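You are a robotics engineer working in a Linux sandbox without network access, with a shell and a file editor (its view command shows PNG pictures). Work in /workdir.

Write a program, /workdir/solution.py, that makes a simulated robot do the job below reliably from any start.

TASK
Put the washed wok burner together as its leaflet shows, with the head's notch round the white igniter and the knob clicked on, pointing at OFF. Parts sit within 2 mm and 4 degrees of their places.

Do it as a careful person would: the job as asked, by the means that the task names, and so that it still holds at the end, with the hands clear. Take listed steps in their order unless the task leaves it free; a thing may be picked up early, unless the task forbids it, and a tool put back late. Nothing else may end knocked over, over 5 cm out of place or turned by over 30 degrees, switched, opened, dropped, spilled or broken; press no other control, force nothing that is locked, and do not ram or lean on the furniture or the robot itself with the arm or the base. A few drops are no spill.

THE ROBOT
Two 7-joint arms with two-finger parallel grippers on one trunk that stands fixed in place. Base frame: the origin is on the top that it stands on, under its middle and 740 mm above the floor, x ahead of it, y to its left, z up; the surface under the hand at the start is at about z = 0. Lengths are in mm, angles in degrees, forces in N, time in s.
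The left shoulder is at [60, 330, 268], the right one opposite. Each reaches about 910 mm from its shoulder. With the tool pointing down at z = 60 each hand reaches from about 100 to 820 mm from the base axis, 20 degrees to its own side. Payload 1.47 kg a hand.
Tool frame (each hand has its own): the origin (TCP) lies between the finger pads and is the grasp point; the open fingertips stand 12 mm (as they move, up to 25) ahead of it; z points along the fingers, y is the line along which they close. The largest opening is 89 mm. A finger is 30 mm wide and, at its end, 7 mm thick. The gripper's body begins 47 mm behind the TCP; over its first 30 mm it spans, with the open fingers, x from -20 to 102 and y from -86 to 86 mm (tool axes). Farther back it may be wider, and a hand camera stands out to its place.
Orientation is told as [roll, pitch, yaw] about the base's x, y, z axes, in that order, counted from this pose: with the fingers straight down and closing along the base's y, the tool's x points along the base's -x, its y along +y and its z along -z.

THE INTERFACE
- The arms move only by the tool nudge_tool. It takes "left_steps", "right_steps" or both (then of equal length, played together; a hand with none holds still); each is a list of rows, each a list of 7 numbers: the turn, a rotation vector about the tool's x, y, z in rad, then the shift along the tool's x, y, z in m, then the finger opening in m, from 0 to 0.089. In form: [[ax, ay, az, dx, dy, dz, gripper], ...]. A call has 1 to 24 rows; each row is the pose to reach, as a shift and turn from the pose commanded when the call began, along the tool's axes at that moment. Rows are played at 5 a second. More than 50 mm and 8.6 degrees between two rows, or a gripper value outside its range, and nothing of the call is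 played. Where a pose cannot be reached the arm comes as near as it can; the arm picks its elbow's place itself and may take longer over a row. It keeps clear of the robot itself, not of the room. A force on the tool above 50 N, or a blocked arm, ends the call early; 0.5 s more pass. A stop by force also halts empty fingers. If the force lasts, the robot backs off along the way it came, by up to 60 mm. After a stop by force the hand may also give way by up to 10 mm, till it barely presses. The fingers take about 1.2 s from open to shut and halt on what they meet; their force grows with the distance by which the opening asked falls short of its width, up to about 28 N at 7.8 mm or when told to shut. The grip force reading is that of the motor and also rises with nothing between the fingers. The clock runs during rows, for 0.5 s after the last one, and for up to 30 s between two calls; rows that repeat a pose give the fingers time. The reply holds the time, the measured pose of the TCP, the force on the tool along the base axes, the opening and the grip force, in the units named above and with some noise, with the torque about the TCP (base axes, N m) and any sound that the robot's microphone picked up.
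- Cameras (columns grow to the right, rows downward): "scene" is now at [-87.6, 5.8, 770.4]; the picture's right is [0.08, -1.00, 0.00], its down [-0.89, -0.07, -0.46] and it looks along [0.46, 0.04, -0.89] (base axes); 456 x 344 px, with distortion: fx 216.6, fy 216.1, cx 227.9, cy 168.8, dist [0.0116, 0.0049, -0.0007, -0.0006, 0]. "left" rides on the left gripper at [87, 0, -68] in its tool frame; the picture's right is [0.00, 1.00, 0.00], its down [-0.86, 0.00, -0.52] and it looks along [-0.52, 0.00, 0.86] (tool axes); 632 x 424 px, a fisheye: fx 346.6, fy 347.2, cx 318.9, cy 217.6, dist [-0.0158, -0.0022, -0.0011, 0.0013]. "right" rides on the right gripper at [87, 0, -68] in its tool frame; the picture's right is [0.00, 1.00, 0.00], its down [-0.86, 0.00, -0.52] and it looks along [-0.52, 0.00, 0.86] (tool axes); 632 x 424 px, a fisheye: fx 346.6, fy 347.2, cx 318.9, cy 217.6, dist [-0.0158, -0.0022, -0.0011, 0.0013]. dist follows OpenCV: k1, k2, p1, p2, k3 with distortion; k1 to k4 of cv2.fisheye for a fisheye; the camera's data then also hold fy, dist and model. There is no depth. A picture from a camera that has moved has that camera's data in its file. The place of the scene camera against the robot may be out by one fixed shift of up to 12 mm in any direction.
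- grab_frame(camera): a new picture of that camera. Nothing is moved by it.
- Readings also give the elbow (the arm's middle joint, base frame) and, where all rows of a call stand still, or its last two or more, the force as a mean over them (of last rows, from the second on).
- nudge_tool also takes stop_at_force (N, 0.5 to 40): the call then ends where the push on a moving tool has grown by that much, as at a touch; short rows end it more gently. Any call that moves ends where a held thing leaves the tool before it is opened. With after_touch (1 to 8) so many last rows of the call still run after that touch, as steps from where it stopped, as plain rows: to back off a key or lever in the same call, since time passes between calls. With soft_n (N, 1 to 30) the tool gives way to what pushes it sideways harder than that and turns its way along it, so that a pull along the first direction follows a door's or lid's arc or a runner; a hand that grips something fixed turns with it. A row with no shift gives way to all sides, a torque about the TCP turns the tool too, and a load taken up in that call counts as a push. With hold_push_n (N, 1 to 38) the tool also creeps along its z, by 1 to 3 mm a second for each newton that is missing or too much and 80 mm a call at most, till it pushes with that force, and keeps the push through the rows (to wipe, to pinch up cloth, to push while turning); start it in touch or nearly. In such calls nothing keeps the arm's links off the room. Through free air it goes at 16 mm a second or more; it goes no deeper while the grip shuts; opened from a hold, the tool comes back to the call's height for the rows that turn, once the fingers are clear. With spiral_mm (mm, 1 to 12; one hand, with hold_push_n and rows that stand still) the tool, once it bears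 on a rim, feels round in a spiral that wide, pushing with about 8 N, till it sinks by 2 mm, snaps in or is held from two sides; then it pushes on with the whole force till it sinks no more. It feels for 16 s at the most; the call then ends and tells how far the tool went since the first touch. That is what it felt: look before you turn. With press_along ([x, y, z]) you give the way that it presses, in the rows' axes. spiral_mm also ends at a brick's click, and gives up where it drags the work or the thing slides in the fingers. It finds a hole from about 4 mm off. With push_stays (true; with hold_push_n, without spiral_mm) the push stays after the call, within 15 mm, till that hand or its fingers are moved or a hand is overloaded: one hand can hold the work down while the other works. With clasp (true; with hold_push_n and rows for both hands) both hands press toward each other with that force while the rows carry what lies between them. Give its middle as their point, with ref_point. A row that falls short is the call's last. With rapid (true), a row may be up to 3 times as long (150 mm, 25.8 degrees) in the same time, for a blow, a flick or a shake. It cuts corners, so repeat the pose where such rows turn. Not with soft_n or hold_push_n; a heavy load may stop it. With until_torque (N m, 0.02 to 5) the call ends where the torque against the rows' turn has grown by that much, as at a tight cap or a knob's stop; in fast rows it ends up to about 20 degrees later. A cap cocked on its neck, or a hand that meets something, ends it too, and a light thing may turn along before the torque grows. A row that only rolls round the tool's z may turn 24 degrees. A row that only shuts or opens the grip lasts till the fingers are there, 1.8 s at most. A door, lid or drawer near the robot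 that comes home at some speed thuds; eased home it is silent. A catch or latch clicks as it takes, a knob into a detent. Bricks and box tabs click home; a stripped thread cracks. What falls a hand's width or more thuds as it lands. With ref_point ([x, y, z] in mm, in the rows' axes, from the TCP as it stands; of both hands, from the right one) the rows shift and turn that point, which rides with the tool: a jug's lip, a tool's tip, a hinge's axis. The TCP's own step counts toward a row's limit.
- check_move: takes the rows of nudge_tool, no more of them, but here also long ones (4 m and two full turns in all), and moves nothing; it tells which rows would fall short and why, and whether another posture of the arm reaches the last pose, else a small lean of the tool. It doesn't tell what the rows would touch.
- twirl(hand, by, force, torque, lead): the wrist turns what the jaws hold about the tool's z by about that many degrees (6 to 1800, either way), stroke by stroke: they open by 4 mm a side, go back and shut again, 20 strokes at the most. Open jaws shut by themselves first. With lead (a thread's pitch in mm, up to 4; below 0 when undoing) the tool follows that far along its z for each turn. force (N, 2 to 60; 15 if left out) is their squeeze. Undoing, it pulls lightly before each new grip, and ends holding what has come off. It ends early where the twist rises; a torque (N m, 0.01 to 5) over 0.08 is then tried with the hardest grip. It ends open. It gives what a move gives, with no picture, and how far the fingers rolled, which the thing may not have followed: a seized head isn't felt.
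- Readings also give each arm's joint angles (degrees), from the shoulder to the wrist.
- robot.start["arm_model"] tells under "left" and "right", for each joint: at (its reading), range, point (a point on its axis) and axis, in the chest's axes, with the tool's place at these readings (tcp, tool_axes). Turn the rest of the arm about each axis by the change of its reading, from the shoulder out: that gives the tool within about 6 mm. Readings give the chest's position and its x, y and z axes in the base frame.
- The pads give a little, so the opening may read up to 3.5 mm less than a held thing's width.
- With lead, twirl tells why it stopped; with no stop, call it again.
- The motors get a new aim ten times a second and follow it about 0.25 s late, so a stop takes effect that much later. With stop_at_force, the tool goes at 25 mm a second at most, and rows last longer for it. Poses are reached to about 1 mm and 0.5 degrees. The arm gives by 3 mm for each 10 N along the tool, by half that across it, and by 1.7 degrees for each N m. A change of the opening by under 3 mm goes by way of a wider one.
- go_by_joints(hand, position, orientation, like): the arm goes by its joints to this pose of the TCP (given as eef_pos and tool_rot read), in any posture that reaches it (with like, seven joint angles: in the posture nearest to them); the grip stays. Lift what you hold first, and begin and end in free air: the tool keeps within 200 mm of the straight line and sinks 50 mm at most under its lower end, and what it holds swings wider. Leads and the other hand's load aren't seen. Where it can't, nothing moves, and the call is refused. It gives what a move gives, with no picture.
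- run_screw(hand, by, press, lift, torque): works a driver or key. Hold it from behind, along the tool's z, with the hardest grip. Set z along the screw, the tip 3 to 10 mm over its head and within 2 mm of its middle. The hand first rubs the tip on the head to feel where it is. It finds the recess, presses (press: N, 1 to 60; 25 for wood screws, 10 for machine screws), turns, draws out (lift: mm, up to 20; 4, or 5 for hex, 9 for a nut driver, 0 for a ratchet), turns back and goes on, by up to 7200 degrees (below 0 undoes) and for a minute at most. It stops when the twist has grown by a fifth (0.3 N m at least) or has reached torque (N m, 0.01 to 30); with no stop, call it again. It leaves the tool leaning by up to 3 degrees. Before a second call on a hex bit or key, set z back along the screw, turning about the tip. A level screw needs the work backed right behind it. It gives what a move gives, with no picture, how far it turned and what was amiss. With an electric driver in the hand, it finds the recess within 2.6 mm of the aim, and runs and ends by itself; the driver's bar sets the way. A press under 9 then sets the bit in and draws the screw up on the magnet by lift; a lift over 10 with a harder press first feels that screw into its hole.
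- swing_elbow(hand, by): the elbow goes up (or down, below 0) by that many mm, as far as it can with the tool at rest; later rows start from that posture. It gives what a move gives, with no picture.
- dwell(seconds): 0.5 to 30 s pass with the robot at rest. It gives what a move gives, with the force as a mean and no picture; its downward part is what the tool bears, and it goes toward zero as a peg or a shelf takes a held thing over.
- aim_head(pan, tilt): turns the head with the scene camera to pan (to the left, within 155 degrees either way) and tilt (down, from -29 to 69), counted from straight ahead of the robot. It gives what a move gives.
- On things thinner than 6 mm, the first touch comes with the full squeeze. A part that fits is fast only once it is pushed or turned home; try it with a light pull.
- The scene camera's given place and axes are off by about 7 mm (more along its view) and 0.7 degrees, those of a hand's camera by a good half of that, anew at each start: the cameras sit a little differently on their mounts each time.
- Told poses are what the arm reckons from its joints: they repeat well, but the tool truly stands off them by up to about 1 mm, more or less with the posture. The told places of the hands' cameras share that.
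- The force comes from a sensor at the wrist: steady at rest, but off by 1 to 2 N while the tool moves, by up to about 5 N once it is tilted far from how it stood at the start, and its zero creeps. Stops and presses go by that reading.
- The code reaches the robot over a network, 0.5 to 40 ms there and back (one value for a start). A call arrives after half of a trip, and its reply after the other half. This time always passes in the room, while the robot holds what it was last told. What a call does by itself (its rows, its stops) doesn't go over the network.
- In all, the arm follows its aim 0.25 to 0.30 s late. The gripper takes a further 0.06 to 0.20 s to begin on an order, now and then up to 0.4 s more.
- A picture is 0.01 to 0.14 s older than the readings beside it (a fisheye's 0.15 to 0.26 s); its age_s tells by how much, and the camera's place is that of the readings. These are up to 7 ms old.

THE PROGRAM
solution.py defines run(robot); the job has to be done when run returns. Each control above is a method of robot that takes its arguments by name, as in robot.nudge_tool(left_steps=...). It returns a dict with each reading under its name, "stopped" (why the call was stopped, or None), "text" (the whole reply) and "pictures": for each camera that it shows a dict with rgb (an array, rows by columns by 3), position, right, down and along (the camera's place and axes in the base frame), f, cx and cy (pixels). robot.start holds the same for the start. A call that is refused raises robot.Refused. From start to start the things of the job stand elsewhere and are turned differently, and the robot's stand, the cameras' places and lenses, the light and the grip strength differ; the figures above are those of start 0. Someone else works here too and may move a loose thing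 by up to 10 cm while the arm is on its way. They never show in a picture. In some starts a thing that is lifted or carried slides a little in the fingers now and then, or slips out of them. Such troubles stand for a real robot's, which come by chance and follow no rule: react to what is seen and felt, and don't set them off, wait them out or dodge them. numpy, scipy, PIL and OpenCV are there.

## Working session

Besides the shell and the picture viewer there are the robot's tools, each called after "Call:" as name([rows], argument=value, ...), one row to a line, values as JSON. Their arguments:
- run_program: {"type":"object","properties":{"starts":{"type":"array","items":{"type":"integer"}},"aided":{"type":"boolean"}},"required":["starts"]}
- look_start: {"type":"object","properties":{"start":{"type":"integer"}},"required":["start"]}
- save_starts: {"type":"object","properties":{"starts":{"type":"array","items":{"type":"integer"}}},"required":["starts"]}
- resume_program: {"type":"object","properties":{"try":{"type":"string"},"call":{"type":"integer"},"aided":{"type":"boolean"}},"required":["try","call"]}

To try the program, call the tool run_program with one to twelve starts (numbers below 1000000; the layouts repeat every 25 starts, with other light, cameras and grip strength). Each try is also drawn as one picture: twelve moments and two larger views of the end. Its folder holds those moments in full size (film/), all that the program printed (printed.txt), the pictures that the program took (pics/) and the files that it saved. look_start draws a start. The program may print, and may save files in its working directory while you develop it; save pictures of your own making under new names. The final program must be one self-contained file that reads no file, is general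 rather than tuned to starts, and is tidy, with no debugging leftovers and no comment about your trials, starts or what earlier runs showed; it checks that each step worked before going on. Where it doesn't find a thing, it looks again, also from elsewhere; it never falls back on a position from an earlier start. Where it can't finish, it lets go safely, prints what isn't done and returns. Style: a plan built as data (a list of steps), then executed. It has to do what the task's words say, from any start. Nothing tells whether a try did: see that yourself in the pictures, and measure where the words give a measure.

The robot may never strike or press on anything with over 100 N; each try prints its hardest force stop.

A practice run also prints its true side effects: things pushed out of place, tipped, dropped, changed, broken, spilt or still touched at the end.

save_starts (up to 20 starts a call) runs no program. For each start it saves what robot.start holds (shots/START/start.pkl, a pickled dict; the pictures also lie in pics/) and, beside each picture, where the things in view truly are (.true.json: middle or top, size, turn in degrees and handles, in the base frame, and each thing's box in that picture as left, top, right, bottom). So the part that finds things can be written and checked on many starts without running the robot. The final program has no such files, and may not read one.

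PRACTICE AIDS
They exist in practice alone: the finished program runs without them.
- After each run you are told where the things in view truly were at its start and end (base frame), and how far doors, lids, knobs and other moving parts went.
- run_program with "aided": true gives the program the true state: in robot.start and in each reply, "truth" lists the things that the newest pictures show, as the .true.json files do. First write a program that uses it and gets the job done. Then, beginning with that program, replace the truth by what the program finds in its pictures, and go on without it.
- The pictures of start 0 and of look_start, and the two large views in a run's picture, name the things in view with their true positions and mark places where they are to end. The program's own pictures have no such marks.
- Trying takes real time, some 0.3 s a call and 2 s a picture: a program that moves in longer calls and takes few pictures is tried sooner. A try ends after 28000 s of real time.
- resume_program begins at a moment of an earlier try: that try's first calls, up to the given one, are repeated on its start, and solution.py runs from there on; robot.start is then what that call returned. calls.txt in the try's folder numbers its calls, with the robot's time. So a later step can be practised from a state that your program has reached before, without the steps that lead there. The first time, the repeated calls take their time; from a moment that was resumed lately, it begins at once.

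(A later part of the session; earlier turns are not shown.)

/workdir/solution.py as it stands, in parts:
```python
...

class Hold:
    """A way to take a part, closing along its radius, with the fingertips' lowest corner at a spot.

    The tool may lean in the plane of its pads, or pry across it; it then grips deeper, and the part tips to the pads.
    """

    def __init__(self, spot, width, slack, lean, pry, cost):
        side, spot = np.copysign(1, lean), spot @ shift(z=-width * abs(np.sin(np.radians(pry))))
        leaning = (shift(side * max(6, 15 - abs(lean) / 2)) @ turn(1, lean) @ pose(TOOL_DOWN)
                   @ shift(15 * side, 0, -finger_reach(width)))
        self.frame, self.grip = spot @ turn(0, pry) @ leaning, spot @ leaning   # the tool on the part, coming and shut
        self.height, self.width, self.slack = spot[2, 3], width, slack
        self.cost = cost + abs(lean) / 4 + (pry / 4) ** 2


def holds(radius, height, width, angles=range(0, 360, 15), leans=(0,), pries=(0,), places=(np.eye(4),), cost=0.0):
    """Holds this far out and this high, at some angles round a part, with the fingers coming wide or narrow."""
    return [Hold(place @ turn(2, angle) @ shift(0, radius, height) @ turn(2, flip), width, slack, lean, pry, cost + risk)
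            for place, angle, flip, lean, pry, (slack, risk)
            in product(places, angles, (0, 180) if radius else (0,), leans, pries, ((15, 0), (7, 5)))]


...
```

```bash
cd /workdir && cat dev/motion.py dev/finding.py
```

```text
from vision import *
# ---------------------------------------------------------------- moving

OPEN = 89.0
CLUTTER_HEIGHT = 64.0
CAMERA = pose(np.array([[0, 1, 0], [-0.8563, 0, -0.5165], [-0.5165, 0, 0.8563]]).T, (87, 0, -68))


class Trouble(Exception):
    """A step did not work out."""


class Lost(Trouble):
    """A part is nowhere to be seen."""


class Moved(Trouble):
    """The burner is not where it stood."""


def finger_reach(width):
    """How far the fingertips stand ahead of the TCP at this opening."""
    return np.sqrt(55.0 ** 2 - (width / 2 - 9) ** 2) - 30.0


def hand_balls(width):
    """Balls that enclose the gripper, in the tool frame: x, y, z, radius."""
    tip, half = finger_reach(width), width / 2
    fingers = [(x, side * (half + r), tip - back, r) for side in (-1, 1) for x in (-11.5, 0, 11.5)
               for back, r in ((3.5, 3.5), (11, 4), (21, 5), (33, 6))]
    knuckles = [(0, side * (half + out), tip - back, 17) for side in (-1, 1) for out, back in ((15, 52), (26, 66))]
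    palm = [(0, y, z, 40) for y in (-25, 25) for z in (-88, -125)] + [(82, 0, -72, 26), (50, 0, -84, 30)]
    return np.array(fingers + knuckles + palm, float)


def hand_gap(things, tool, widths):
    """The least distance of the gripper, at any of these openings, from the table and from some things."""
    corners = [(x, side * (width / 2 + out), finger_reach(width), 0) for width in widths
               for x in (-15, -7.5, 0, 7.5, 15) for side in (-1, 1) for out in (0, 3.5, 7)]
    balls = np.concatenate([corners] + [hand_balls(width) for width in widths])
    centres = apply(tool, balls[:, :3])
    near = [thing.gap(centres) for thing in things if distance(thing.frame, tool) < 280]
    return (np.min([centres[:, 2]] + near, 0) - balls[:, 3]).min()


def hand_shape(width):
    """What the fingers hide from the hand's camera."""
    tip, half = finger_reach(width), width / 2
    return Shape([box(-x, x, half - inner, half + outer, tip - back, tip - front, HIDDEN, turn(2, angle))
                  for angle in (0, 180) for x, inner, outer, back, front in ((16.5, 1.5, 10, 40, -1.5), (20, 1.5, 42, 90, 36))])


def gap_to_rod(points, a, b, radius):
    a, way = np.asarray(a, float), np.subtract(b, a)
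    share = np.clip((points - a) @ way / (way @ way), 0, 1)
    return np.linalg.norm(points - a - share[..., None] * way, axis=-1) - radius


def camera_at(target, yaw, slant, reach, raised=8.0):
    """The tool pose whose camera sees a target from this far, slanting by so much from straight above."""
    rot = spin(2, yaw) @ spin(1, 31 - raised - slant) @ TOOL_DOWN
    sight = spin(2, yaw) @ spin(1, -slant) @ -UP
    return pose(rot, np.asarray(target) - reach * sight - rot @ CAMERA[:3, 3])


def alike(a, b, mm, degrees):
    return np.linalg.norm(to_twist(inverse(a) @ b) / doubt(mm, degrees)) < 1


class Room:
    """What the arms have to keep clear of: the walls, whatever lies on the table, and what stands taller."""

    def __init__(self):
        self.left_wall, self.back_wall = 510.0, 720.0
        self.tall = {}

    def gap(self, points, low):
        """Distance of points from the room; with low, from the bare table instead of what may lie on it."""
        walls = np.minimum(self.left_wall - points[..., 1], self.back_wall - points[..., 0])
        return np.min([points[..., 2] - ~low * CLUTTER_HEIGHT, walls] + [t.gap(points) for t in self.tall.values()], 0)


class Hand:
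    """One arm with its gripper and camera."""

    def __init__(self, rig, side):
        self.rig, self.side = rig, side
        self.chain = Chain(side, rig.robot.start)
        self.mount = np.eye(4)          # the camera's error of place
        self.aim = self.tool            # the pose last commanded
        self.last_choice = self.tool    # the hold last planned, which the next plan keeps to if nothing speaks against it
        self.barred = []                # poses that the robot found no way to
        self.hold = None                # the hold by which the load was taken
        self.origin = None              # the posture in which the load was lifted
        self.order = OPEN
        self.take(None)
        self.rest, self.parked = None, False

    def reading(self, name):
        return np.array(self.rig.reply[f'{self.side}_{name}'], float)

    @property
    def tool(self):
        rot = Rotation.from_euler('xyz', self.reading('tool_rot'), degrees=True).as_matrix()
        return pose(rot @ TOOL_DOWN, self.reading('eef_pos'))

    @property
    def joints(self):
        return self.reading('joint angles')

    @property
    def width(self):
        return float(self.reading('grip_width'))

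    @property
    def other(self):
        return self.rig.hands['left' if self.side == 'right' else 'right']

    def take(self, part, frame=None):
        """Notes what the hand holds: the part, its frame in the tool's, and balls round its underside."""
        self.part, self.held, self.load = part, frame, np.zeros((0, 4))
        if part:
            rim = spin(2, np.arange(0, 360, 30))[:, :, 0] * part.radius
            self.load, self.grasp = np.c_[apply(frame, rim + UP * 2), np.full(len(rim), 2)], self.width

    def has_load(self):
        return self.width > max(self.grasp - 6, self.grasp / 2)

    def check_load(self):
        if self.part and not self.has_load():
            raise Trouble('it slipped out of the fingers')

    @property
    def pinch(self):
        """The frame between the fingertips, about which a held part tips."""
        return self.tool @ shift(z=finger_reach(self.width) - 4)

    def bearing(self, point):
        """The tool's yaw at which the last joint is in the middle of its range over a point."""
        x, y = np.asarray(point)[:2] - self.chain.shoulder[:2]
        return 180 + np.degrees(np.arctan2(y, x))

    def stretch(self, tool):
        """A cost for reaching far."""
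        return (np.linalg.norm(tool[:3, 3] - self.chain.shoulder) / 600) ** 4

    def balls(self, joints, width=None):
        """Centres and radii of the balls round the arm, the gripper and its load."""
        frames = self.chain.frames(joints)
        own = np.r_[hand_balls(self.width if width is None else width), self.load]
        rot, pos = frames[-1]
        ends = np.einsum('nij,bj->nbi', rot, own[:, :3]) + pos[:, None]
        return np.concatenate([self.chain.balls(frames), ends], 1), np.r_[LINK_BALLS[:, 4], own[:, 3]]

    def clearance(self, joints, width, working, others):
        """For each posture, its least distance from the room, itself and the other arm in the posture given.

        A working hand may be down among the things.
        """
        centres, radii = self.balls(joints, width)
        links = np.r_[LINK_BALLS[:, 0], np.full(len(radii) - len(LINK_BALLS), 7)]
        gaps = self.rig.room.gap(centres, working & (links == 7))
        if working:
            gaps[:, links == 7] = self.rig.room.left_wall - centres[:, links == 7, 1] + 6
        gaps = np.minimum(gaps, gap_to_rod(centres, (10, 0, 0), (-40, 0, 700), 35))
        for hand in self.rig.hands.values():
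            column = gap_to_rod(centres, hand.chain.shoulder * (1, 1, 0), hand.chain.shoulder, 60)
            gaps = np.minimum(gaps, np.where((links > 3) | (hand is not self), column, np.inf))
        inner, outer = links < 3, links > 3
        folded = np.linalg.norm(centres[:, outer, None] - centres[:, None, inner], axis=-1) - radii[inner]
        gaps[:, outer] = np.minimum(gaps[:, outer], folded.min(-1) - 5)
        if others is not None:
            places, sizes = self.other.balls(others, OPEN)
            apart = np.linalg.norm(centres[:, :, None] - places[0, sizes > 10], axis=-1) - sizes[sizes > 10]
            gaps = np.minimum(gaps, apart.min(-1) - 10)
        return (gaps - radii).min(1)

    def best_posture(self, tool, width=None, working=False, need=12.0):
        """The most relaxed clear posture for a tool pose and its strain, or None and infinity."""
        found = self.chain.postures(tool, 4.0)
        found = found[(abs(found[:, [0, 2, 4, 6]]) < (135, 110, 100, 164)).all(1)]
        strain = ((found[:, [2, 4]] / 45) ** 2).sum(1) + (found[:, 6] / 150) ** 4
        strain += (np.maximum(0, 14 - self.chain.margin(found)) / 7) ** 2 + (np.maximum(0, 22 - abs(found[:, 5])) / 10) ** 2
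        found, strain = found[np.argsort(strain)[:12]], np.sort(strain)[:12]
        if not len(found) or any(alike(tool, other, 25, 15) for other in self.barred):
            return None, np.inf
        clear = self.clearance(found, width, working, self.other.rest)
        strain = np.where(clear > need, strain + (np.maximum(0, 35 - clear) / 9) ** 2, np.inf)
        return (found[strain.argmin()], strain.min()) if np.isfinite(strain.min()) else (None, np.inf)

    def passable(self, a, b, lean):
        """Whether the straight way between two postures keeps clear and leans the tool no more than allowed."""
        share = np.linspace(0, 1, int(abs(b - a).max() / 3) + 3)[:, None]
        way = a + share * (b - a)
        if -self.chain.frames(way)[-1][0][:, 2, 2].max() < np.cos(np.radians(lean)):
            return False
        clear = self.clearance(way, self.width, False, self.other.joints)
        return bool((clear >= np.minimum(15, np.interp(share[:, 0], (0, 1), clear[[0, -1]]) - 5)).all())

    def route(self, goal, direct):
        """Postures that lead to a goal through free air; none if there is no way."""
        start, rng = self.joints, np.random.default_rng(self.rig.calls)
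        ends = [self.chain.tool(start), self.chain.tool(goal)]
        lean = max(tilt_of(ends[0]), tilt_of(ends[1])) + (15 if len(self.load) else 35)
        if direct and self.passable(start, goal, lean):
            return [goal]
        first, last = [], []
        for tries in range(240):
            share, scatter = rng.random(), 12 + tries / 2
            tool = self.chain.tool(start + share * (goal - start))
            place = (ends[0] + share * (ends[1] - ends[0]))[:3, 3] + scatter * (rng.normal(0, 1, 3) + UP)
            stop, _ = self.best_posture(pose(spin(2, yaw_of(tool @ pose(TOOL_DOWN))) @ TOOL_DOWN, place), need=20)
            if stop is not None:
                joins = self.passable(start, stop, lean), self.passable(stop, goal, lean)
                if all(joins):
                    return [stop, goal]
                first, last = first + [stop] * joins[0], last + [stop] * joins[1]
        return next(([a, b, goal] for a, b in product(first[:12], last[:12]) if self.passable(a, b, lean)), [])

    def follow(self, route):
        """Goes through some postures in short legs; tells whether the robot took them all."""
        for stop in route:
            start = self.joints
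            legs = int(np.ceil(abs((stop - start) * (1, 1, 1, 1, 1, 1, 0.4)).max() / 55))
            for leg in range(1, legs + 1):
                joints = start + (stop - start) * leg / legs
                tool = self.chain.tool(joints)
                angles = Rotation.from_matrix(tool[:3, :3] @ TOOL_DOWN).as_euler('xyz', degrees=True)
                try:
                    stopped = self.rig.call('go_by_joints', hand=self.side, position=tool[:3, 3].tolist(),
                                            orientation=angles.tolist(), like=joints.tolist())
                except self.rig.robot.Refused:
                    return False
                self.aim, self.parked = self.tool if stopped else tool, False
                self.check_load()
                if stopped:
                    raise Trouble(f'the {self.side} arm stopped on its way: {stopped}')
        return bool(route)

    def travel(self, goal):
        """Goes to a posture through free air."""
        if goal is None:
            raise Trouble(f'the {self.side} arm does not reach')
        for direct in (True, False, True):
            if self.follow(self.route(goal, direct)):
                return
            if not direct:
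                self.move(shift(*40 * (unit(self.chain.tool(self.rest)[:3, 3] - self.aim[:3, 3]) + UP)) @ self.aim)
        self.barred.append(self.chain.tool(goal))
        raise Trouble(f'the {self.side} arm finds no way')

    def park(self):
        """Goes up and out of the other arm's way."""
        if not self.parked:
            self.travel(self.rest)
            self.parked = True

    def play(self, twists, **options):
        rows = [[*map(float, t[3:]), *map(float, t[:3] / 1000), self.order / 1000] for t in twists]
        try:
            return self.rig.call('nudge_tool', **{f'{self.side}_steps': rows}, **options)
        except self.rig.robot.Refused as refusal:
            raise Trouble(f'a move was refused: {refusal}') from None

    def move(self, target, step=20.0, **options):
        """Goes straight to a tool pose; gives the reason if it was stopped."""
        twist = to_twist(inverse(self.aim) @ target)
        count = int(np.clip(np.ceil(max(np.linalg.norm(twist[:3]) / step, np.degrees(np.linalg.norm(twist[3:])) / 4)), 1, 24))
        stopped = self.play([twist * k / count for k in range(1, count + 1)], **options)
        gone = apply(inverse(self.aim), self.tool[:3, 3]) @ twist[:3] / (twist[:3] @ twist[:3] + 1e-6)
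        self.aim = self.aim @ from_twist(twist * (np.clip(gone, 0, 1) if stopped else 1))
        if distance(self.aim, self.tool) > 12:
            self.aim = self.tool
        self.check_load()
        return stopped

    def rise(self, height):
        """Goes straight up till the fingertips and the load are at least this high."""
        lowest = min(apply(self.tool, b[:3])[2] - b[3] for b in np.r_[hand_balls(self.width), self.load])
        if lowest < height:
            self.move(shift(z=height - lowest) @ self.aim, step=12)

    def press(self, force, **options):
        """Pushes straight down with a force."""
        self.play([np.zeros(6)] * 4, hold_push_n=force, press_along=(-self.tool[2, :3]).tolist(), **options)
        self.aim = self.tool

    def grip(self, width):
        self.order = float(np.clip(width, 0, OPEN))
        self.play([np.zeros(6)] * 2)

    def look(self):
        self.rig.call('dwell', seconds=0.5)
        view = View(self.rig.robot.grab_frame(camera=self.side)['pictures'][self.side], self.mount)
        view.hand = [Thing(hand_shape(self.width), self.tool)]
        return view


class Rig:
    """The robot, its latest readings and what is known of the room."""

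    def __init__(self, robot):
        self.robot, self.reply, self.calls, self.room = robot, robot.start, 0, Room()
        self.hands = {side: Hand(self, side) for side in ('left', 'right')}
        for hand in self.hands.values():
            hand.rest = hand.best_posture(pose(spin(2, 180) @ TOOL_DOWN, hand.chain.shoulder + (270, 0, 200)))[0]

    def call(self, control, **arguments):
        """Works a control and keeps its readings; gives the reason if it was stopped."""
        self.calls += 1
        self.reply = getattr(self.robot, control)(**arguments)
        return self.reply['stopped']
from parts import *
# ---------------------------------------------------------------- finding things


def spot(view, part, base, scenery, near=None, radius=200.0):
    """The likeliest places of a part in a picture, if it lies on this height: a list of likeness and frame."""
    centre, size = ((370, 0), (400, 900)) if near is None else (near[:2], (radius + part.radius,) * 2)
    xs, ys = (np.arange(c - s, c + s, CELL) for c, s in zip(centre, size))
    looks, seen = view.from_above(part.stuff, xs, ys, base + part.level, scenery)
    rows, columns = (np.flatnonzero(seen.any(axis)) for axis in (1, 0))
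    if not len(rows):
        return []
    window = slice(max(rows[0] - 40, 0), rows[-1] + 40), slice(max(columns[0] - 40, 0), columns[-1] + 40)
    xs, ys, looks, seen = xs[window[0]], ys[window[1]], looks[window], seen[window]
    scores = []
    for stencils in part.stencils.values():
        sums = [[cv2.filter2D(layer, -1, stencil, borderType=cv2.BORDER_CONSTANT) for layer in (looks, seen)]
                for stencil in stencils]
        (inside, shown), (outside, round_it) = sums
        scores.append((inside / (shown + 0.01) - outside / (round_it + 0.01)) * ramp(np.minimum(shown, round_it), 0.2, 0.8))
    best, yaws = np.max(scores, 0), np.array(list(part.stencils))[np.argmax(scores, 0)]
    peaks = np.argwhere((best == ndimage.maximum_filter(best, 15)) & (best > 0.15))
    found = [(best[i, j], shift(xs[i], ys[j], base) @ turn(2, yaws[i, j])) for i, j in peaks]
    return sorted(found, key=lambda entry: -entry[0])[:3]


def bare_table_ends(views, scenery, xs, ys, axis, least):
    """How far along x or y a strip of the table is seen to be bare wood over more than some share of its width."""
    looks, seen = np.sum([view.from_above(TABLE, xs, ys, 0.0, scenery) for view in views], 0)
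    evidence = ((looks - least * seen) / np.maximum(seen, 1)).sum(1 - axis)
    return (xs, ys)[axis][np.cumsum(evidence).argmax()]


def slide(view, thing, scenery, reach=6.0, step=1.2):
    """Shifts a thing on the level to where its edges agree best with a picture, and tells how well."""
    edges = Edges(view, thing, scenery + [thing])
    if len(edges.local) < 20:
        return 0.0
    steps = np.arange(-reach, reach + 0.1, step)
    shifts = np.stack(np.meshgrid(steps, steps, 0), -1).reshape(-1, 3)
    support = edges.support(shifts)
    thing.frame = shift(*shifts[support.argmax()]) @ thing.frame
    return support.max()


def refit(views, thing, spread, scenery, reaches=FINE):
    """A thing fitted to some pictures, and the least share of it that one of them bears out."""
    thing = Thing(thing.shape, thing.frame)
    return thing, fit(views, [([thing], spread)], scenery, reaches)[1][thing].min()


def follow(views, part, thing, scenery, pivot):
    """Refits a part that most likely is where it was, but may have slid down, or tipped about a pivot's x and y."""
    results = [(*refit(views, thing, part.doubt(1.5, 2.5, 2.5), scenery), 0.06),
               (*refit(views, thing, part.doubt(6, 8, 8), scenery, WIDE), 0.0)]
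    if max(share for _, share, _ in results) < 0.72:
        slides = [shift(z=-down) for down in (2.5, 5, 7.5, 10)]
        tips = [pivot @ turn(0, x) @ turn(1, y) @ inverse(pivot) for x, y in product((-14, -7, 0, 7, 14), (-24, -12, 0, 12, 24))]
        for motions, count in ((slides, 2), (tips, 3)):
            guesses = [Thing(part.shape, motion @ thing.frame) for motion in motions]
            for guess in sorted(guesses, key=lambda guess: -slide(views[0], guess, scenery, 3.6))[:count]:
                results.append((*refit(views, guess, part.doubt(3, 5, 5), scenery, COARSE), -0.03))
    return max(results, key=lambda entry: entry[1] + entry[2])[:2]


def best_turn(views, part, thing, scenery):
    """Turns a nearly round part about its axis to where its marks show in the pictures."""
    def agreement(angle):
        turned = Thing(part.marks, thing.frame @ turn(2, angle))
        found = [Edges(view, turned, scenery + [Thing(part.shape, turned.frame)]) for view in views]
        return sum(edges.support(np.zeros((1, 3)))[0] * len(edges.local) for edges in found if len(edges.local))
    thing.frame = thing.frame @ turn(2, max(np.arange(0, part.period, part.turn_step), key=agreement))


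def examine(views, part, rough, scenery, bases, tilts):
    """The full pose of a part that was spotted in the first view, and the least share of it borne out."""
    eye, middle = views[0].frame[:3, 3], apply(rough, UP * part.level)
    lies = [shift(z=base) for base in bases]
    lies += [turn(2, way) @ shift(z=bases[0] + part.foot * np.sin(np.radians(tilt))) @ turn(0, tilt) @ turn(2, -way)
             for tilt in tilts for way in range(0, 360, 45)]
    guesses = []
    for lie in lies:
        lie = lie @ turn(2, yaw_of(rough))
        lifted = apply(lie, UP * part.level)
        on_ray = middle + (eye - middle) * (lifted[2] - middle[2]) / (eye[2] - middle[2])
        thing = Thing(part.shape, shift(*(on_ray - lifted)) @ lie)
        guesses.append((slide(views[0], thing, scenery), thing))
    flat, leaning = guesses[:len(bases)], sorted(guesses[len(bases):], key=lambda entry: -entry[0])[:3]
    level, free = part.doubt((6, 6, 0.7), 0.5, 6), part.doubt((6, 6, 5), 5, 6)
    results = [(*refit(views, thing, level, scenery, COARSE[2:]), level, 0.03) for _, thing in flat]
    results += [(*refit(views, thing, free, scenery, COARSE[2:]), free, 0.0) for _, thing in leaning]
    thing, share, spread, _ = max(results, key=lambda entry: entry[1] + entry[3])
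    if part.marks:
        best_turn(views, part, thing, scenery)
        return refit(views, thing, spread, scenery)
    return thing, share


def locate_body(view, guesses, reach):
    """The body's frame as one view shows it, from a camera that may sit nearer or farther than it is told."""
    bodies = [Thing(BODY.shape, shift(*depth * view.frame[:3, 2]) @ guess @ turn(2, yaw))
              for guess, depth, yaw in product(guesses, (-8, 0, 8, 16), (-2, 2))]
    likeliest = sorted(bodies, key=lambda body: -slide(view, body, [], reach, 2.0))[:3]
    return max((refit([view], body, doubt(8, 2), [], COARSE) for body in likeliest), key=lambda entry: entry[1])[0].frame


def calibrate(views, rough):
    """From views all round the body: the camera's error of place, the body's frame and the mean share borne out."""
    frames = [locate_body(view, [rough], 26) for view in views]

    def misses(x):
        mount, back = from_twist(x[:6]), inverse(rough @ from_twist(x[6:]))
        gaps = [to_twist(back @ view.told @ mount @ inverse(view.frame) @ frame) for view, frame in zip(views, frames)]
        return np.r_[(np.array(gaps) / doubt(1, 0.4)).ravel(), x[:6] / doubt(8, 1), x[6:] / doubt((50, 50, 0.3), (0.1, 0.1, 10))]
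    x = least_squares(misses, np.zeros(12), loss='soft_l1').x
    body = Thing(BODY.shape, rough @ from_twist(x[6:]))
    for view in views:
        view.frame = view.told @ from_twist(x[:6])
    rest, shares = fit(views, [([body], doubt((5, 5, 0.2), (0.1, 0.1, 3)))], mount=doubt(3, 0.5))
    for view in views:
        view.frame = view.frame @ rest
    return from_twist(x[:6]) @ rest, body.frame, shares[body].mean()
```

```bash
cd /workdir && sed -n 258,280p dev/job.py && cat dev/t_plan.py dev/restore.py dev/x9.py dev/devtools.py dev/build.py /tmp/oj.py; ls runs | tail -30
```

```text
    def hover(self, tool):
        """The pose above a hold from which the open hand looks at the part."""
        return tool @ shift(z=-(max(CLUTTER_HEIGHT + 28, tool[2, 3] + 35) - tool[2, 3] + 22) / -tool[2, 2])

    def choose(self, fitting, shunned, only=None):
        """The hand, the hold and the tool pose that take a part with the least strain and with room for the fingers.

        The costs are added in stages, each time for the option that is cheapest so far.
        """
        part, frame = fitting.part, self.loose[fitting.part].frame
        things, options, seatings = self.scenery(part), [], {}
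        floor = [Thing(FLOOR, frame)] * bool(tilt_of(frame) < 1.5 and frame[2, 3] < 2 * BOARD_HEIGHT)
        for hand, hold in only or product(self.hands.values(), fitting.holds):
            tool = frame @ hold.frame
            avoided = sum(8 / (1 + (np.linalg.norm(tool[:3] - other[:3], axis=0) @ (1.5, 1.5, 0, 0.04)) ** 2) for other in shunned)
            avoided += 0.3 * np.linalg.norm(tool[:3, 0] - hand.last_choice[:3, 0])
            options.append((hold.cost + avoided + hand.stretch(tool), 0, len(options), hand, hold, 0))
        heapq.heapify(options)
        while options:
            cost, stage, number, hand, hold, up = heapq.heappop(options)
            tool, widths = frame @ shift(z=up) @ hold.frame, (hold.width, hold.width + hold.slack)
            if stage == 0:
"""offline: the planner on the true layouts"""
import sys,os,json,pickle,time
os.system('python3 /workdir/dev/build.py dev /tmp/sol_plan.py'); sys.path.insert(0,'/tmp')
import sol_plan as S
from sol_plan import *
S.LOG=lambda *a:None
class Fake:
    Refused=RuntimeError
    def __init__(s,i):
        s.start=pickle.load(open(f'/workdir/shots/{i}/start.pkl','rb')); s.T={}
        for c in ('scene','left','right'):
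            for t in json.load(open(f'/workdir/shots/{i}/pics/000_{c}.true.json'))['things']: s.T[t['name']]=t
def setup(i):
    r=Fake(i); job=Job(r); T=r.T; b=T['wok burner body']
    job.body=shift(*b['centre'][:2],55)@turn(2,b['yaw']+90)@shift(18); job.update_room()
    job.room.left_wall=b['centre'][1]+590; job.room.tall['leaflet']=wedge(T['wok burner leaflet']['centre'][0]-99,b['centre'][1])
    for f in FITTINGS:
        p=f.part; t=T.get(S._NAMES[p.name])
        if t is None: continue
        fr=shift(*t['centre'][:2],t['centre'][2]-t['size'][2]/2)@turn(2,t['yaw']+{HEAD:-90,KNOB:90}.get(p,0))
        if t['tilt']>1:
            bd=T.get('grate board' if t['centre'][1]>b['centre'][1] else 'burner board')
            d=np.subtract(t['centre'][:2],bd['centre'][:2]) if bd else np.array([-1,0.]); k=np.argmax(abs(d)/(172,160)); ax=np.zeros(3); ax[1-k]=np.sign(d[k])*(1 if k==0 else -1)
            R=Rotation.from_rotvec(ax*np.radians(t['tilt'])).as_matrix(); fr=shift(*t['centre'])@pose(R)@shift(z=-t['size'][2]/2)@pose(fr[:3,:3])
        job.loose[p]=Thing(p.shape,fr)
    return job
if __name__=='__main__':
  for i in map(int,sys.argv[1:]):
    job=setup(i); out=[]
    for f in FITTINGS:
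        p=f.part
        if p not in job.loose: out.append(p.name+' unknown'); job.fitted[p]=f.seat; continue
        t=time.time()
        try:
            hand,hold,tool=job.choose(f,[]); q,s=hand.best_posture(tool,hold.width+hold.slack,True); c,a,d=job.seating(f,hand,hold.grip,hold.width)
            own='right' if job.loose[p].frame[1,3]<0 else 'left'
            out.append('%s:%s%s c%.0f s%.1f seat%.1f d%d %.1fs'%(p.name.split()[-1],hand.side[0],'' if hand.side==own else '(FAR)',hold.cost,s,c,d,time.time()-t))
        except Trouble as e: out.append('%s NONE %.1fs'%(p.name,time.time()-t))
        job.loose.pop(p); job.fitted[p]=f.seat; job.update_room()
    print(i,' | '.join(out),flush=True)
def restore(robot, path):
    job = Job(robot); DEV(job)
    st = _pickle.load(open(path, 'rb'))['state']; P = {f.part.name: f.part for f in FITTINGS}
    job.body = st['body']; job.fitted = {P[n]: f for n, f in st['fitted'].items()}
    job.loose = {P[n]: Thing(P[n].shape, f) for n, f in st['loose'].items()}
    job.room.left_wall = st['wall']; job.room.tall['leaflet'] = wedge(*st['leaflet'][:2, 3]); job.update_room()
    for side, hand in job.hands.items():
        hand.mount = st['mounts'][side]; hand.parked = abs(hand.joints - hand.rest).max() < 15
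        hand.order = OPEN if hand.width > 85 else 0
        if st['part'] and hand.order == 0: hand.take(P[st['part']], st['held'])
    job.rig.calls = st['call']
    return job
def run(robot):
    p = robot.start['right_eef_pos']
    best = None
    for path in ('020_start26/p036', '020_start51/p034', '020_start42/p036'):
        r = _pickle.load(open('/workdir/runs/%s.pkl' % path, 'rb'))['reply']
        d = sum(np.linalg.norm(np.subtract(r[s + '_eef_pos'], robot.start[s + '_eef_pos'])) for s in ('left', 'right')) + abs(r['time_s'] - robot.start['time_s'])
        best = min(best or (1e9, ''), (d, path))
    print(best)
    job = restore(robot, '/workdir/runs/%s.pkl' % best[1])
    job.fit_part(FITTINGS[3])
    print(''.join(l[:140].rstrip() + '\n' for l in open('log.txt') if any(k in l for k in ('down', 'gripped', 'held', 'lowered', 'check', 'TROUBLE', 'choose'))))
import pickle as _pickle, time as _time
np.set_printoptions(precision=2, suppress=True, linewidth=200)
_T = {}
_J = []
_NAMES = {'drip pan': 'drip pan', 'burner head': 'burner head', 'brass flame ring': 'large brass flame ring', 'black ring cover': 'black ring cover',
          'brass flame crown': 'small brass flame crown', 'black burner cap': 'small black burner cap', 'square grate': 'square iron grate',
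          'wok ring': 'iron wok ring', 'gas knob': 'gas knob'}
def LOG(*a):
    print('[%d p%d]' % (_J[0].rig.calls if _J else 0, _T.get('n', 0)), *[round(float(x), 2) if isinstance(x, (float, np.floating)) else x for x in a], flush=True, file=open('log.txt', 'a'))
def TW(frame):
    return to_twist(frame) * (1, 1, 1, 57.3, 57.3, 57.3)
def ERR(part, thing):
    f = thing.frame; t = _T.get(_NAMES[part.name])
    s = 'at %s t%.1f y%.1f' % (f[:3, 3].round(1), tilt_of(f), yaw_of(f))
    if not t: return s
    c = apply(f, UP * t['size'][2] / 2) - t['centre']
    y = wrap(yaw_of(f) - t['yaw'] - {'burner head': -90, 'gas knob': 90}.get(part.name, 0), part.period) if part.period else 0
    return s + ' | ERR %s yaw %.1f true tilt %d' % (c.round(1), y, t['tilt'])
def DEV(job):
    _J[:] = [job]; robot = job.rig.robot
    def look(self):
        self.rig.call('dwell', seconds=0.5)
        r = robot.grab_frame(camera=self.side); self.rig.calls += 1
        for t in r.get('truth') or []:
            if 'size' in t: _T[t['name']] = t
        r['reply'] = {k: v for k, v in self.rig.reply.items() if k != 'pictures'}
        r['state'] = dict(mount=self.mount, body=job.body, fitted={p.name: f for p, f in job.fitted.items()}, loose={p.name: t.frame for p, t in job.loose.items()},
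                          part=self.part and self.part.name, held=self.held, call=self.rig.calls, mounts={s: h.mount for s, h in job.hands.items()},
                          wall=job.room.left_wall, leaflet=job.room.tall['leaflet'].frame)
        _T['n'] = _T.get('n', 0) + 1
        _pickle.dump(r, open('p%03d.pkl' % _T['n'], 'wb'))
        view = View(r['pictures'][self.side], self.mount)
        view.hand = [Thing(hand_shape(self.width), self.tool)]
        return view
    Hand.look = look
    def call(self, control, **arguments):
        self.calls += 1
        try: self.reply = getattr(robot, control)(**arguments)
        except robot.Refused as e:
            LOG('REFUSED', control, str(e)[:150], np.round(arguments.get('like', 0))); raise
        if self.reply['stopped'] and 'as much as was asked' not in self.reply['stopped']: LOG('STOPPED', control, self.reply['stopped'][:200])
        extra = {k: v for k, v in self.reply.items() if not k.startswith(('left', 'right', 'chest', 'head', 'text', 'truth', 'time', 'stopped', 'pictures'))}
        if extra: LOG('EXTRA', extra)
        return self.reply['stopped']
    Rig.call = call
"""python3 dev/build.py [dev] [extra modules]: joins the modules into solution.py"""
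import sys,re
dev='dev' in sys.argv[1:]
mods='kin solids vision motion parts finding job'.split()+(['devtools'] if dev else [])+[a for a in sys.argv[1:] if a!='dev' and not a.endswith('.py')]
out=[]
for m in mods:
    s=open('/workdir/dev/%s.py'%m).read()
    s=re.sub(r'^from (kin|solids|vision|motion|parts|finding|job|devtools) import \*\n','',s,flags=re.M)
    if not dev: s=re.sub(r'^.*#dev\n','',s,flags=re.M)
    out.append(s.strip('\n'))
target=([a for a in sys.argv[1:] if a.endswith('.py')]+['/workdir/solution.py'])[0]
open(target,'w').write('\n\n\n'.join(out)+'\n')
import sys,glob,time,re,os,types
sys.path.insert(0,'/workdir/dev')
from show import *
S.LOG=lambda *a: print(*a)
def offline(run,n):
    v=load(run,n); st=v.st
    job=Job(types.SimpleNamespace(start=pickle.load(open('shots/%d/start.pkl'%(int(run.split('start')[1])%25%20),'rb'))))
    job.body=st['body']; job.room.tall['leaflet']=Thing(wedge(0,0).shape,st['leaflet']); job.room.left_wall=st['wall']
    job.fitted={P[k]:f for k,f in st['fitted'].items()}; job.loose=v.loose; job.update_room(); S._T.update(v.truth)
    for s,h in job.hands.items(): h.mount=st['mounts'][s]
    return job,v
F={f.part.name:f for f in FITTINGS}
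017_start10
017_start13
017_start18
017_start26
017_start27
017_start29
017_start30
017_start31
017_start34
017_start35
017_start36
017_start37
018_start37
019_start37
020_start26
020_start37
020_start38
020_start39
020_start40
020_start41
020_start42
020_start43
020_start44
020_start50
020_start51
020_start57
021_start37
022_start26
023_start42
024_start51
```

```bash
cd /workdir && python3 - <<'E'
import sys
sys.path.insert(0,'dev')
from edit import sub
import difflib
a=open('runs/020_start26/solution.py').read()
i=a.index('class Hold'); j=a.index('def holds')
print(a[i:j])
E
cat dev/edit.py; cat dev/show.py; ls runs/024_start51 runs/024_start51/film; cat /tmp/z.py
```

```text
class Hold:
    """A way to take a part, closing along its radius, with the fingertips' lowest corner at a spot.

    The tool may lean in the plane of its pads, or pry across it; the part then tips to the pads as they shut.
    """

    def __init__(self, spot, width, slack, lean, pry, cost):
        side = np.copysign(1, lean)
        leaning = (shift(side * max(6, 15 - abs(lean) / 2)) @ turn(1, lean) @ pose(TOOL_DOWN)
                   @ shift(15 * side, 0, -finger_reach(width)))
        self.frame, self.grip = spot @ turn(0, pry) @ leaning, spot @ leaning   # the tool on the part, coming and shut
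        self.height, self.width, self.slack = spot[2, 3], width, slack
        self.cost = cost + abs(lean) / 4 + (pry / 4) ** 2



def sub(path, pairs):
    s=open(path).read()
    for a,b in pairs:
        assert s.count(a)==1,(path,a,s.count(a))
        s=s.replace(a,b)
    open(path,'w').write(s)
def between(path,a,b):
    s=open(path).read(); i=s.index(a); return s[i:s.index(b,i)]
"""python3 dev/show.py run n n n ... : pictures of a try with the model's edges (green: fitted parts, cyan: held, yellow: loose)"""
import sys,os,pickle
os.system('python3 /workdir/dev/build.py dev /tmp/sol_show.py'); sys.path.insert(0,'/tmp')
import sol_show as S
from sol_show import *
P={f.part.name:f.part for f in FITTINGS}
def load(run,n):
    r=pickle.load(open(f'/workdir/runs/{run}/p{int(n):03d}.pkl','rb')); st=r['state']; side=list(r['pictures'])[0]
    v=View(r['pictures'][side],st['mount']); v.side=side; v.st=st; v.reply=r['reply']; v.truth={t['name']:t for t in r.get('truth') or [] if 'size' in t}
    v.tool=pose(Rotation.from_euler('xyz',v.reply[side+'_tool_rot'],degrees=True).as_matrix()@TOOL_DOWN,v.reply[side+'_eef_pos'])
    v.hand=[Thing(hand_shape(v.reply[side+'_grip_width']),v.tool)]; v.raw=r['pictures'][side]['rgb']; v.n=n
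    v.assembly=[Thing(BODY.shape,st['body'])]+[Thing(P[k].shape,st['body']@f) for k,f in st['fitted'].items()]
    v.loose={P[k]:Thing(P[k].shape,f) for k,f in st['loose'].items()}
    v.part=P.get(st['part']); v.held=v.part and Thing(v.part.shape,v.tool@st['held'])
    return v
def draw(v,groups,scenery=None,sc=1.0):
    im=(255*(v.raw[...,::-1]/255)**0.75).astype(np.uint8); im=cv2.resize(im,None,fx=sc,fy=sc,interpolation=cv2.INTER_CUBIC)
    every=scenery or [t for ts,_ in groups for t in ts]
    for ts,col in groups:
        for t in ts:
            e=Edges(v,t,every)
            for p in np.round((v.project(apply(t.frame,e.local))+.5)*sc-.5).astype(int):
                if 0<=p[1]<im.shape[0] and 0<=p[0]<im.shape[1]: im[p[1],p[0]]=col
    im=np.ascontiguousarray(im[::-1,::-1]); cv2.putText(im,str(v.n),(5,18),0,0.6,(0,255,255),1); return im
def tile(ims,cols=3,out='/tmp/m.png'):
    while len(ims)%cols: ims.append(ims[0]*0)
    cv2.imwrite(out,np.vstack([np.hstack(ims[i:i+cols]) for i in range(0,len(ims),cols)]))
if __name__=='__main__':
    a=[x for x in sys.argv[2:] if x.isdigit()]; ims=[]
    for n in a:
        v=load(sys.argv[1],n)
        ims.append(draw(v,[] if 'raw' in sys.argv else [(v.assembly,(0,255,0)),([v.held] if v.part else [],(255,255,0)),(list(v.loose.values()),(0,255,255))]))
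    tile(ims,min(3,len(ims)))
runs/024_start51:
calls.txt
film
film.png
log.txt
p001.pkl
p002.pkl
p003.pkl
p004.pkl
p005.pkl
p006.pkl
p007.pkl
p008.pkl
p009.pkl
p010.pkl
p011.pkl
p012.pkl
p013.pkl
p014.pkl
p015.pkl
p016.pkl
p017.pkl
p018.pkl
p019.pkl
p020.pkl
p021.pkl
p022.pkl
p023.pkl
p024.pkl
p025.pkl
p026.pkl
pics
printed.txt
solution.py

runs/024_start51/film:
00_0s.png
01_22s.png
02_54s.png
03_72s.png
04_101s.png
05_129s.png
06_153s.png
07_192s.png
08_230s.png
09_271s.png
10_344s.png
11_394s.png
import sys
sys.path.insert(0,'/workdir/dev')
from show import *
ims=[]
for a in sys.argv[1:]:
    run,n=a.split(':'); v=load(run,n)
    ims.append(draw(v,[(v.assembly[:1],(0,255,0)),(v.assembly[1:],(255,0,255)),([v.held] if v.part else [],(255,255,0))],sc=1.5))
tile(ims,2)
```

```bash
cd /workdir && for r in 020_start26 020_start42 020_start51 020_start57 017_start26; do echo "#### $r"; awk '/== black ring cover/{f=1} /done: put on the black ring cover/{f=0} f' runs/$r/log.txt | grep -E "choose|gripped|held|TROUBLE|down|check" | cut -c1-170; done
```

```text
#### 020_start26
[151 p35]   choose right cost 16.8 hold cost 4.0 up 0.0 yaw -120 tilt 4
[155 p36]   choose right cost 16.1 hold cost 4.0 up 0.0 yaw -119 tilt 4
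[162 p37]   choose right cost 16.6 hold cost 4.0 up 0.0 yaw -119 tilt 4
[165 p37]   down [-0.19  0.11 -0.25  0.26  0.07  0.05]
[166 p37]   gripped 16.0 15.8
[168 p37] STOPPED nudge_tool stopped in row 5 (right hand): the held thing left the tool; the commanded pose is now the measured one
[168 p37] TROUBLE it slipped out of the fingers
[171 p37]   choose right cost 13.3 hold cost 4.0 up 0.0 yaw -89 tilt 9
[174 p38]   choose right cost 16.8 hold cost 4.0 up 0.0 yaw 46 tilt 6
[179 p39]   choose right cost 16.0 hold cost 4.0 up 0.0 yaw 45 tilt 6
[182 p39]   down [-0.17  0.31 -0.32  0.19 -0.15  0.12]
[183 p39]   gripped 16.3 15.8
[185 p39] STOPPED nudge_tool stopped in row 6 (right hand): the held thing left the tool; the commanded pose is now the measured one
[185 p39] TROUBLE it slipped out of the fingers
[188 p39]   choose right cost 12.3 hold cost 0.0 up 0.0 yaw -150 tilt 6
[195 p40]   choose right cost 9.9 hold cost 0.0 up 0.0 yaw -135 tilt 0
[202 p41]   choose right cost 10.0 hold cost 0.0 up 0.0 yaw -135 tilt 0
[205 p41]   down [ 0.07  0.51 -0.49  0.01 -0.19 -0.  ]
[206 p41]   gripped 16.0 15.8
[210 p42]   held 0.84 change [ 0.73 -1.52  0.19 -0.07  0.15  0.  ] at [217.4 378.6 107.4] t0.2 y0.1 | ERR [ 0.4 -1.4  0.4] yaw 0.0 true tilt 0
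[215 p43]   held 0.72 change [-0.78  0.55 -1.7  -0.89 -1.34 -0.  ] at [359.3  92.1 102.4] t1.5 y45.2 | ERR [ 0.2 -0.9  0.4] yaw 0.0 true tilt 2
[219 p44]   held 0.65 change [-0.25 -0.2  -0.11  0.37 -0.23 -0.  ] at [360.9  92.6  85.9] t0.4 y45.3 | ERR [-0.1 -1.5  0.9] yaw 0.0 true tilt 0
[223 p45]   held 0.76 change [ 0.24 -0.1  -0.06 -0.09  0.18  0.  ] at [360.8  93.1 104.5] t0.4 y45.3 | ERR [-0.2 -0.9  0.5] yaw 0.0 true tilt 1
[227 p46]   held 0.65 change [ 0.09  0.1   0.01 -0.08 -0.07  0.  ] at [361.1  92.6  85.7] t0.4 y45.3 | ERR [ 0.1 -1.3  0.7] yaw 0.0 true tilt 1
[233 p47]   check 1 0.76 [0.97 0.32 0.13 0.  ] at [360.9  92.8  84.3] t0.1 y45.3 | ERR [-0.1 -1.2  0.3] yaw 0.0 true tilt 0
#### 020_start42
[153 p35]   choose right cost 11.1 hold cost 4.0 up 0.0 yaw -135 tilt 6
[161 p36]   choose right cost 10.2 hold cost 4.0 up 0.0 yaw -135 tilt 6
[165 p37]   choose right cost 10.3 hold cost 4.0 up 0.0 yaw -135 tilt 6
[168 p37]   down [ 0.17  0.31 -0.2   0.14  0.05  0.04]
[169 p37]   gripped 16.3 15.8
[171 p37] STOPPED nudge_tool stopped in row 6 (right hand): the held thing left the tool; the commanded pose is now the measured one
[171 p37] TROUBLE it slipped out of the fingers
[174 p37]   choose right cost 6.9 hold cost 0.0 up 0.0 yaw 30 tilt 6
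[178 p38]   choose right cost 10.2 hold cost 4.0 up 0.0 yaw 31 tilt 9
[182 p39]   choose right cost 10.2 hold cost 4.0 up 0.0 yaw 31 tilt 8
[185 p39]   down [-0.04 -0.18 -0.33 -0.21 -0.04 -0.  ]
[186 p39]   gripped 16.3 15.8
[190 p40]   held 0.86 change [ 1.71 -1.72 -5.64 -6.78 -3.76  0.  ] at [207.4 337.3 108.9] t8.7 y0.4 | ERR [ 0.6 -0.7 -0.1] yaw 0.0 true tilt 9
[195 p41]   held 0.8 change [-1.55  0.79  0.53  0.34  0.63 -0.  ] at [318.5  28.7 104.5] t0.8 y179.8 | ERR [ 0.4 -1.3  0.5] yaw 0.0 true tilt 1
[199 p42]   held 0.64 change [-0.08 -0.26  0.03 -0.09  0.09  0.  ] at [317.4  29.   85.9] t0.4 y179.8 | ERR [ 0.4 -1.   0.9] yaw 0.0 true tilt 0
[205 p43]   check 1 0.79 [ 0.78 -0.05  0.08  0.  ] at [316.9  29.9  84. ] t0.2 y179.8 | ERR [-0.1 -0.1  0. ] yaw 0.0 true tilt 0
#### 020_start51
[144 p33]   choose right cost 14.7 hold cost 4.0 up 0.0 yaw -120 tilt 5
[148 p34]   choose right cost 13.7 hold cost 4.0 up 0.0 yaw -120 tilt 4
[155 p35]   choose right cost 14.2 hold cost 4.0 up 0.0 yaw -120 tilt 4
[158 p35]   down [-0.03 -0.   -0.52  0.21 -0.25 -0.15]
[159 p35]   gripped 15.9 15.8
[161 p35] STOPPED nudge_tool stopped in row 5 (right hand): the held thing left the tool; the commanded pose is now the measured one
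[161 p35] TROUBLE it slipped out of the fingers
[164 p35]   choose right cost 10.7 hold cost 4.0 up 0.0 yaw -90 tilt 10
[167 p36]   choose right cost 16.1 hold cost 4.0 up 0.0 yaw -119 tilt 5
[170 p37]   choose right cost 16.0 hold cost 4.0 up 0.0 yaw -119 tilt 5
[173 p37]   down [-0.37  0.7  -0.48 -0.03 -0.03 -0.07]
[174 p37]   gripped 16.4 15.8
[178 p38]   held 0.84 change [ 1.68 -0.65 -5.89 -3.88 -6.47 -0.  ] at [200.9 392.  105.3] t9.0 y0.9 | ERR [0.1 1.  0.3] yaw 0.0 true tilt 9
[182 p39]   held 0.75 change [ 0.51 -0.35 -0.13 -0.34  0.3  -0.  ] at [360.9  95.7 104. ] t0.4 y45.1 | ERR [-0.2  1.8 -0. ] yaw 0.0 true tilt 0
[186 p40]   held 0.69 change [-0.07  0.28  0.31  0.43  0.03  0.  ] at [360.9  96.1  84.4] t0.2 y45.1 | ERR [-0.1  1.1  0.4] yaw 0.0 true tilt 0
[192 p41]   check 1 0.82 [3.1  0.38 0.29 0.  ] at [363.1  96.9  84.4] t0.3 y45.1 | ERR [0.1 1.9 0.4] yaw 0.0 true tilt 0
[195 p42]   check 2 0.82 [3.02 0.3  0.2  0.  ] at [363.   96.7  84.3] t0.2 y45.1 | ERR [0.1 1.8 0.3] yaw 0.0 true tilt 0
[199 p43]   check 3 0.69 [2.71 0.2  0.52 0.  ] at [362.8  96.6  84.2] t0.5 y45.1 | ERR [-0.2  1.6  0.2] yaw 0.0 true tilt 0
[199 p43]   choose left cost 7.8 hold cost 0.0 up 2.5 yaw -165 tilt 1
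[204 p44]   choose left cost 6.5 hold cost 0.0 up 2.0 yaw -165 tilt 0
[207 p45]   choose left cost 7.5 hold cost 0.0 up 2.5 yaw -165 tilt 0
[210 p45]   down [-0.05  0.05 -0.11 -0.13 -0.06  0.13]
[211 p45]   gripped 15.9 15.8
[215 p46]   held 0.78 change [ 0.33  0.49  0.25  0.01 -0.33  0.  ] at [362.9  96.6 106.7] t0.1 y45.2 | ERR [-0.1  0.6  0.7] yaw 0.0 true tilt 0
[219 p47]   held 0.75 change [-0.58 -0.14 -0.3   0.06  0.12  0.  ] at [360.6  96.2 104. ] t0.3 y-14.5 | ERR [-0.4  0.2  0. ] yaw 0.0 true tilt 0
[223 p48]   held 0.75 change [-0.2   0.01  0.37 -0.2  -0.26  0.  ] at [361.1  95.5  84.8] t0.5 y-14.5 | ERR [0.1 0.5 0.8] yaw 0.0 true tilt 0
[227 p49]   held 0.75 change [ 0.04  0.03 -0.31  0.22  0.17  0.  ] at [360.4  95.1 104.4] t0.4 y-14.5 | ERR [-0.6  0.1  0.4] yaw 0.0 true tilt 0
[231 p50]   held 0.75 change [ 0.28 -0.14 -0.07 -0.16 -0.05  0.  ] at [361.3  94.8  84.6] t0.5 y-14.6 | ERR [ 0.3 -0.1  0.6] yaw 0.0 true tilt 0
[235 p51]   held 0.73 change [0.03 0.28 0.1  0.21 0.11 0.  ] at [360.5  95.3 104.6] t0.4 y-14.6 | ERR [-0.4  0.3  0.6] yaw 0.0 true tilt 0
[239 p52]   held 0.76 change [ 0.17 -0.24 -0.14 -0.22 -0.08 -0.  ] at [361.5  94.8  84.6] t0.5 y-14.6 | ERR [ 0.5 -0.1  0.6] yaw 0.0 true tilt 0
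[245 p53]   check 1 0.79 [1.03 0.53 0.35 0.  ] at [361.2  95.7  84.5] t0.4 y-14.6 | ERR [0.2 0.7 0.5] yaw 0.0 true tilt 0
#### 020_start57
[152 p33]   choose right cost 10.5 hold cost 4.0 up 0.0 yaw -119 tilt 4
[155 p34]   choose right cost 9.6 hold cost 0.0 up 0.0 yaw -120 tilt 7
[158 p35]   choose right cost 10.4 hold cost 0.0 up 0.0 yaw -120 tilt 7
[161 p35]   down [-0.21 -0.3   0.23 -0.04  0.17  0.15]
[162 p35]   gripped 15.9 15.8
[166 p36]   held 0.83 change [-0.34 -0.12 -0.16 -0.06 -0.    0.  ] at [177.3 247.9 113.8] t7.5 y0.1 | ERR [-0.4 -0.1 -0.3] yaw 0.0 true tilt 8
[170 p37]   held 0.76 change [ 0.29 -0.13 -0.03 -0.02  0.09  0.  ] at [293.7 -62.2 103.9] t0.2 y-31.3 | ERR [-0.3 -0.2 -0.1] yaw 0.0 true tilt 0
[174 p38]   held 0.7 change [-0.07 -0.31  0.12  0.07 -0.04  0.  ] at [294.5 -62.   86.9] t0.1 y-31.3 | ERR [ 0.6 -1.  -0.1] yaw 0.0 true tilt 0
[180 p39]   check 1 0.81 [0.59 0.37 0.06 0.  ] at [294.3 -62.1  84.3] t0.1 y-31.3 | ERR [-0.7 -1.1  0.3] yaw 0.0 true tilt 0
#### 017_start26
[143 p33]   choose right cost 15.9 hold cost 7.5 up 0.0 yaw -104 tilt 8
[147 p34]   choose right cost 15.6 hold cost 7.5 up 0.0 yaw -105 tilt 9
[154 p35]   choose right cost 15.7 hold cost 7.5 up 0.0 yaw -105 tilt 9
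[157 p35]   down [-0.26  0.   -0.15  0.09 -0.08 -0.24]
[158 p35] STOPPED nudge_tool stopped in row 2 (right hand): the held thing left the tool; the commanded pose is now the measured one
[158 p35]   gripped 0.0 15.8
[158 p35] TROUBLE the fingers missed it
[162 p35]   choose right cost 17.2 hold cost 7.5 up 0.0 yaw -135 tilt 11
[169 p36]   choose right cost 17.0 hold cost 7.5 up 0.0 yaw -135 tilt 12
[175 p37]   choose right cost 17.1 hold cost 7.5 up 0.0 yaw -135 tilt 11
[178 p37]   down [-0.61  0.38 -0.25 -0.02  0.13 -0.07]
[179 p37]   gripped 0.0 15.8
[179 p37] TROUBLE the fingers missed it
[183 p37]   choose right cost 19.4 hold cost 7.5 up 0.0 yaw 45 tilt 11
[189 p38]   choose right cost 19.5 hold cost 7.5 up 0.0 yaw 45 tilt 12
[195 p39]   choose right cost 19.6 hold cost 7.5 up 0.0 yaw 45 tilt 12
[198 p39]   down [ 0.31  0.34 -0.45  0.04 -0.03  0.01]
[199 p39]   gripped 15.1 15.8
[200 p39] STOPPED nudge_tool stopped in row 3 (right hand): the held thing left the tool; the commanded pose is now the measured one
[200 p39] TROUBLE it slipped out of the fingers
[204 p39]   choose right cost 13.9 hold cost 4.0 up 0.0 yaw -59 tilt 13
[210 p40]   choose left cost 19.2 hold cost 7.5 up 0.0 yaw 119 tilt 10
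[213 p41]   choose left cost 18.3 hold cost 7.5 up 0.0 yaw 120 tilt 10
[216 p41]   down [-0.32  0.12 -0.41  0.1  -0.11  0.02]
[217 p41]   gripped 16.8 15.8
[219 p41] STOPPED nudge_tool stopped in row 5 (left hand): the held thing left the tool; the commanded pose is now the measured one
[219 p41] TROUBLE it slipped out of the fingers
[223 p41]   choose left cost 12.4 hold cost 0.0 up 0.0 yaw -60 tilt 10
[226 p42]   choose right cost 20.5 hold cost 4.0 up 0.0 yaw -120 tilt 4
[233 p43]   choose right cost 20.5 hold cost 4.0 up 0.0 yaw -120 tilt 4
[236 p43]   down [-0.29 -0.24 -0.09  0.14  0.11 -0.03]
[237 p43]   gripped 16.3 15.8
[239 p43] STOPPED nudge_tool stopped in row 5 (right hand): the held thing left the tool; the commanded pose is now the measured one
[239 p43] TROUBLE it slipped out of the fingers
[242 p43]   choose right cost 15.2 hold cost 4.0 up 0.0 yaw -165 tilt 12
[249 p44]   choose left cost 16.4 hold cost 7.5 up 0.0 yaw -61 tilt 8
[252 p45]   choose left cost 16.3 hold cost 7.5 up 0.0 yaw -61 tilt 8
[255 p45]   down [-0.03 -0.22  0.2  -0.03  0.14  0.06]
[256 p45]   gripped 16.3 15.8
[260 p46]   held 0.83 change [  2.88   1.49 -10.74   7.15 -12.28  -0.03] at [206.4 393.2 104.1] t8.8 y-0.4 | ERR [0.6 0.2 0.1] yaw 0.0 true tilt 9
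[265 p47]   held 0.79 change [ 0.29  0.69  2.01 -1.67  2.64 -0.  ] at [360.6  92.8 106.4] t2.9 y-89.6 | ERR [ 1.8 -0.4  0.4] yaw 0.0 true tilt 3
[269 p48]   held 0.67 change [-0.09  0.39 -0.12  0.04  0.13 -0.  ] at [361.6  93.7  84.6] t0.4 y-89.7 | ERR [ 1.6 -0.4  0.6] yaw 0.0 true tilt 1
[273 p49]   held 0.77 change [ 0.27 -0.29  0.2  -0.07  0.14 -0.  ] at [360.4  94.4 104. ] t0.1 y-89.7 | ERR [ 1.4 -0.6 -0. ] yaw 0.0 true tilt 0
[277 p50]   held 0.65 change [-0.18  0.36  0.25  0.04 -0.09 -0.  ] at [361.5  94.4  84.6] t0.1 y-89.7 | ERR [ 1.5 -0.6  0.6] yaw 0.0 true tilt 0
[283 p51]   check 1 0.74 [0.29 0.3  0.13 0.  ] at [360.   93.   84.3] t0.2 y-89.7 | ERR [-0.  -2.   0.3] yaw 0.0 true tilt 0
```

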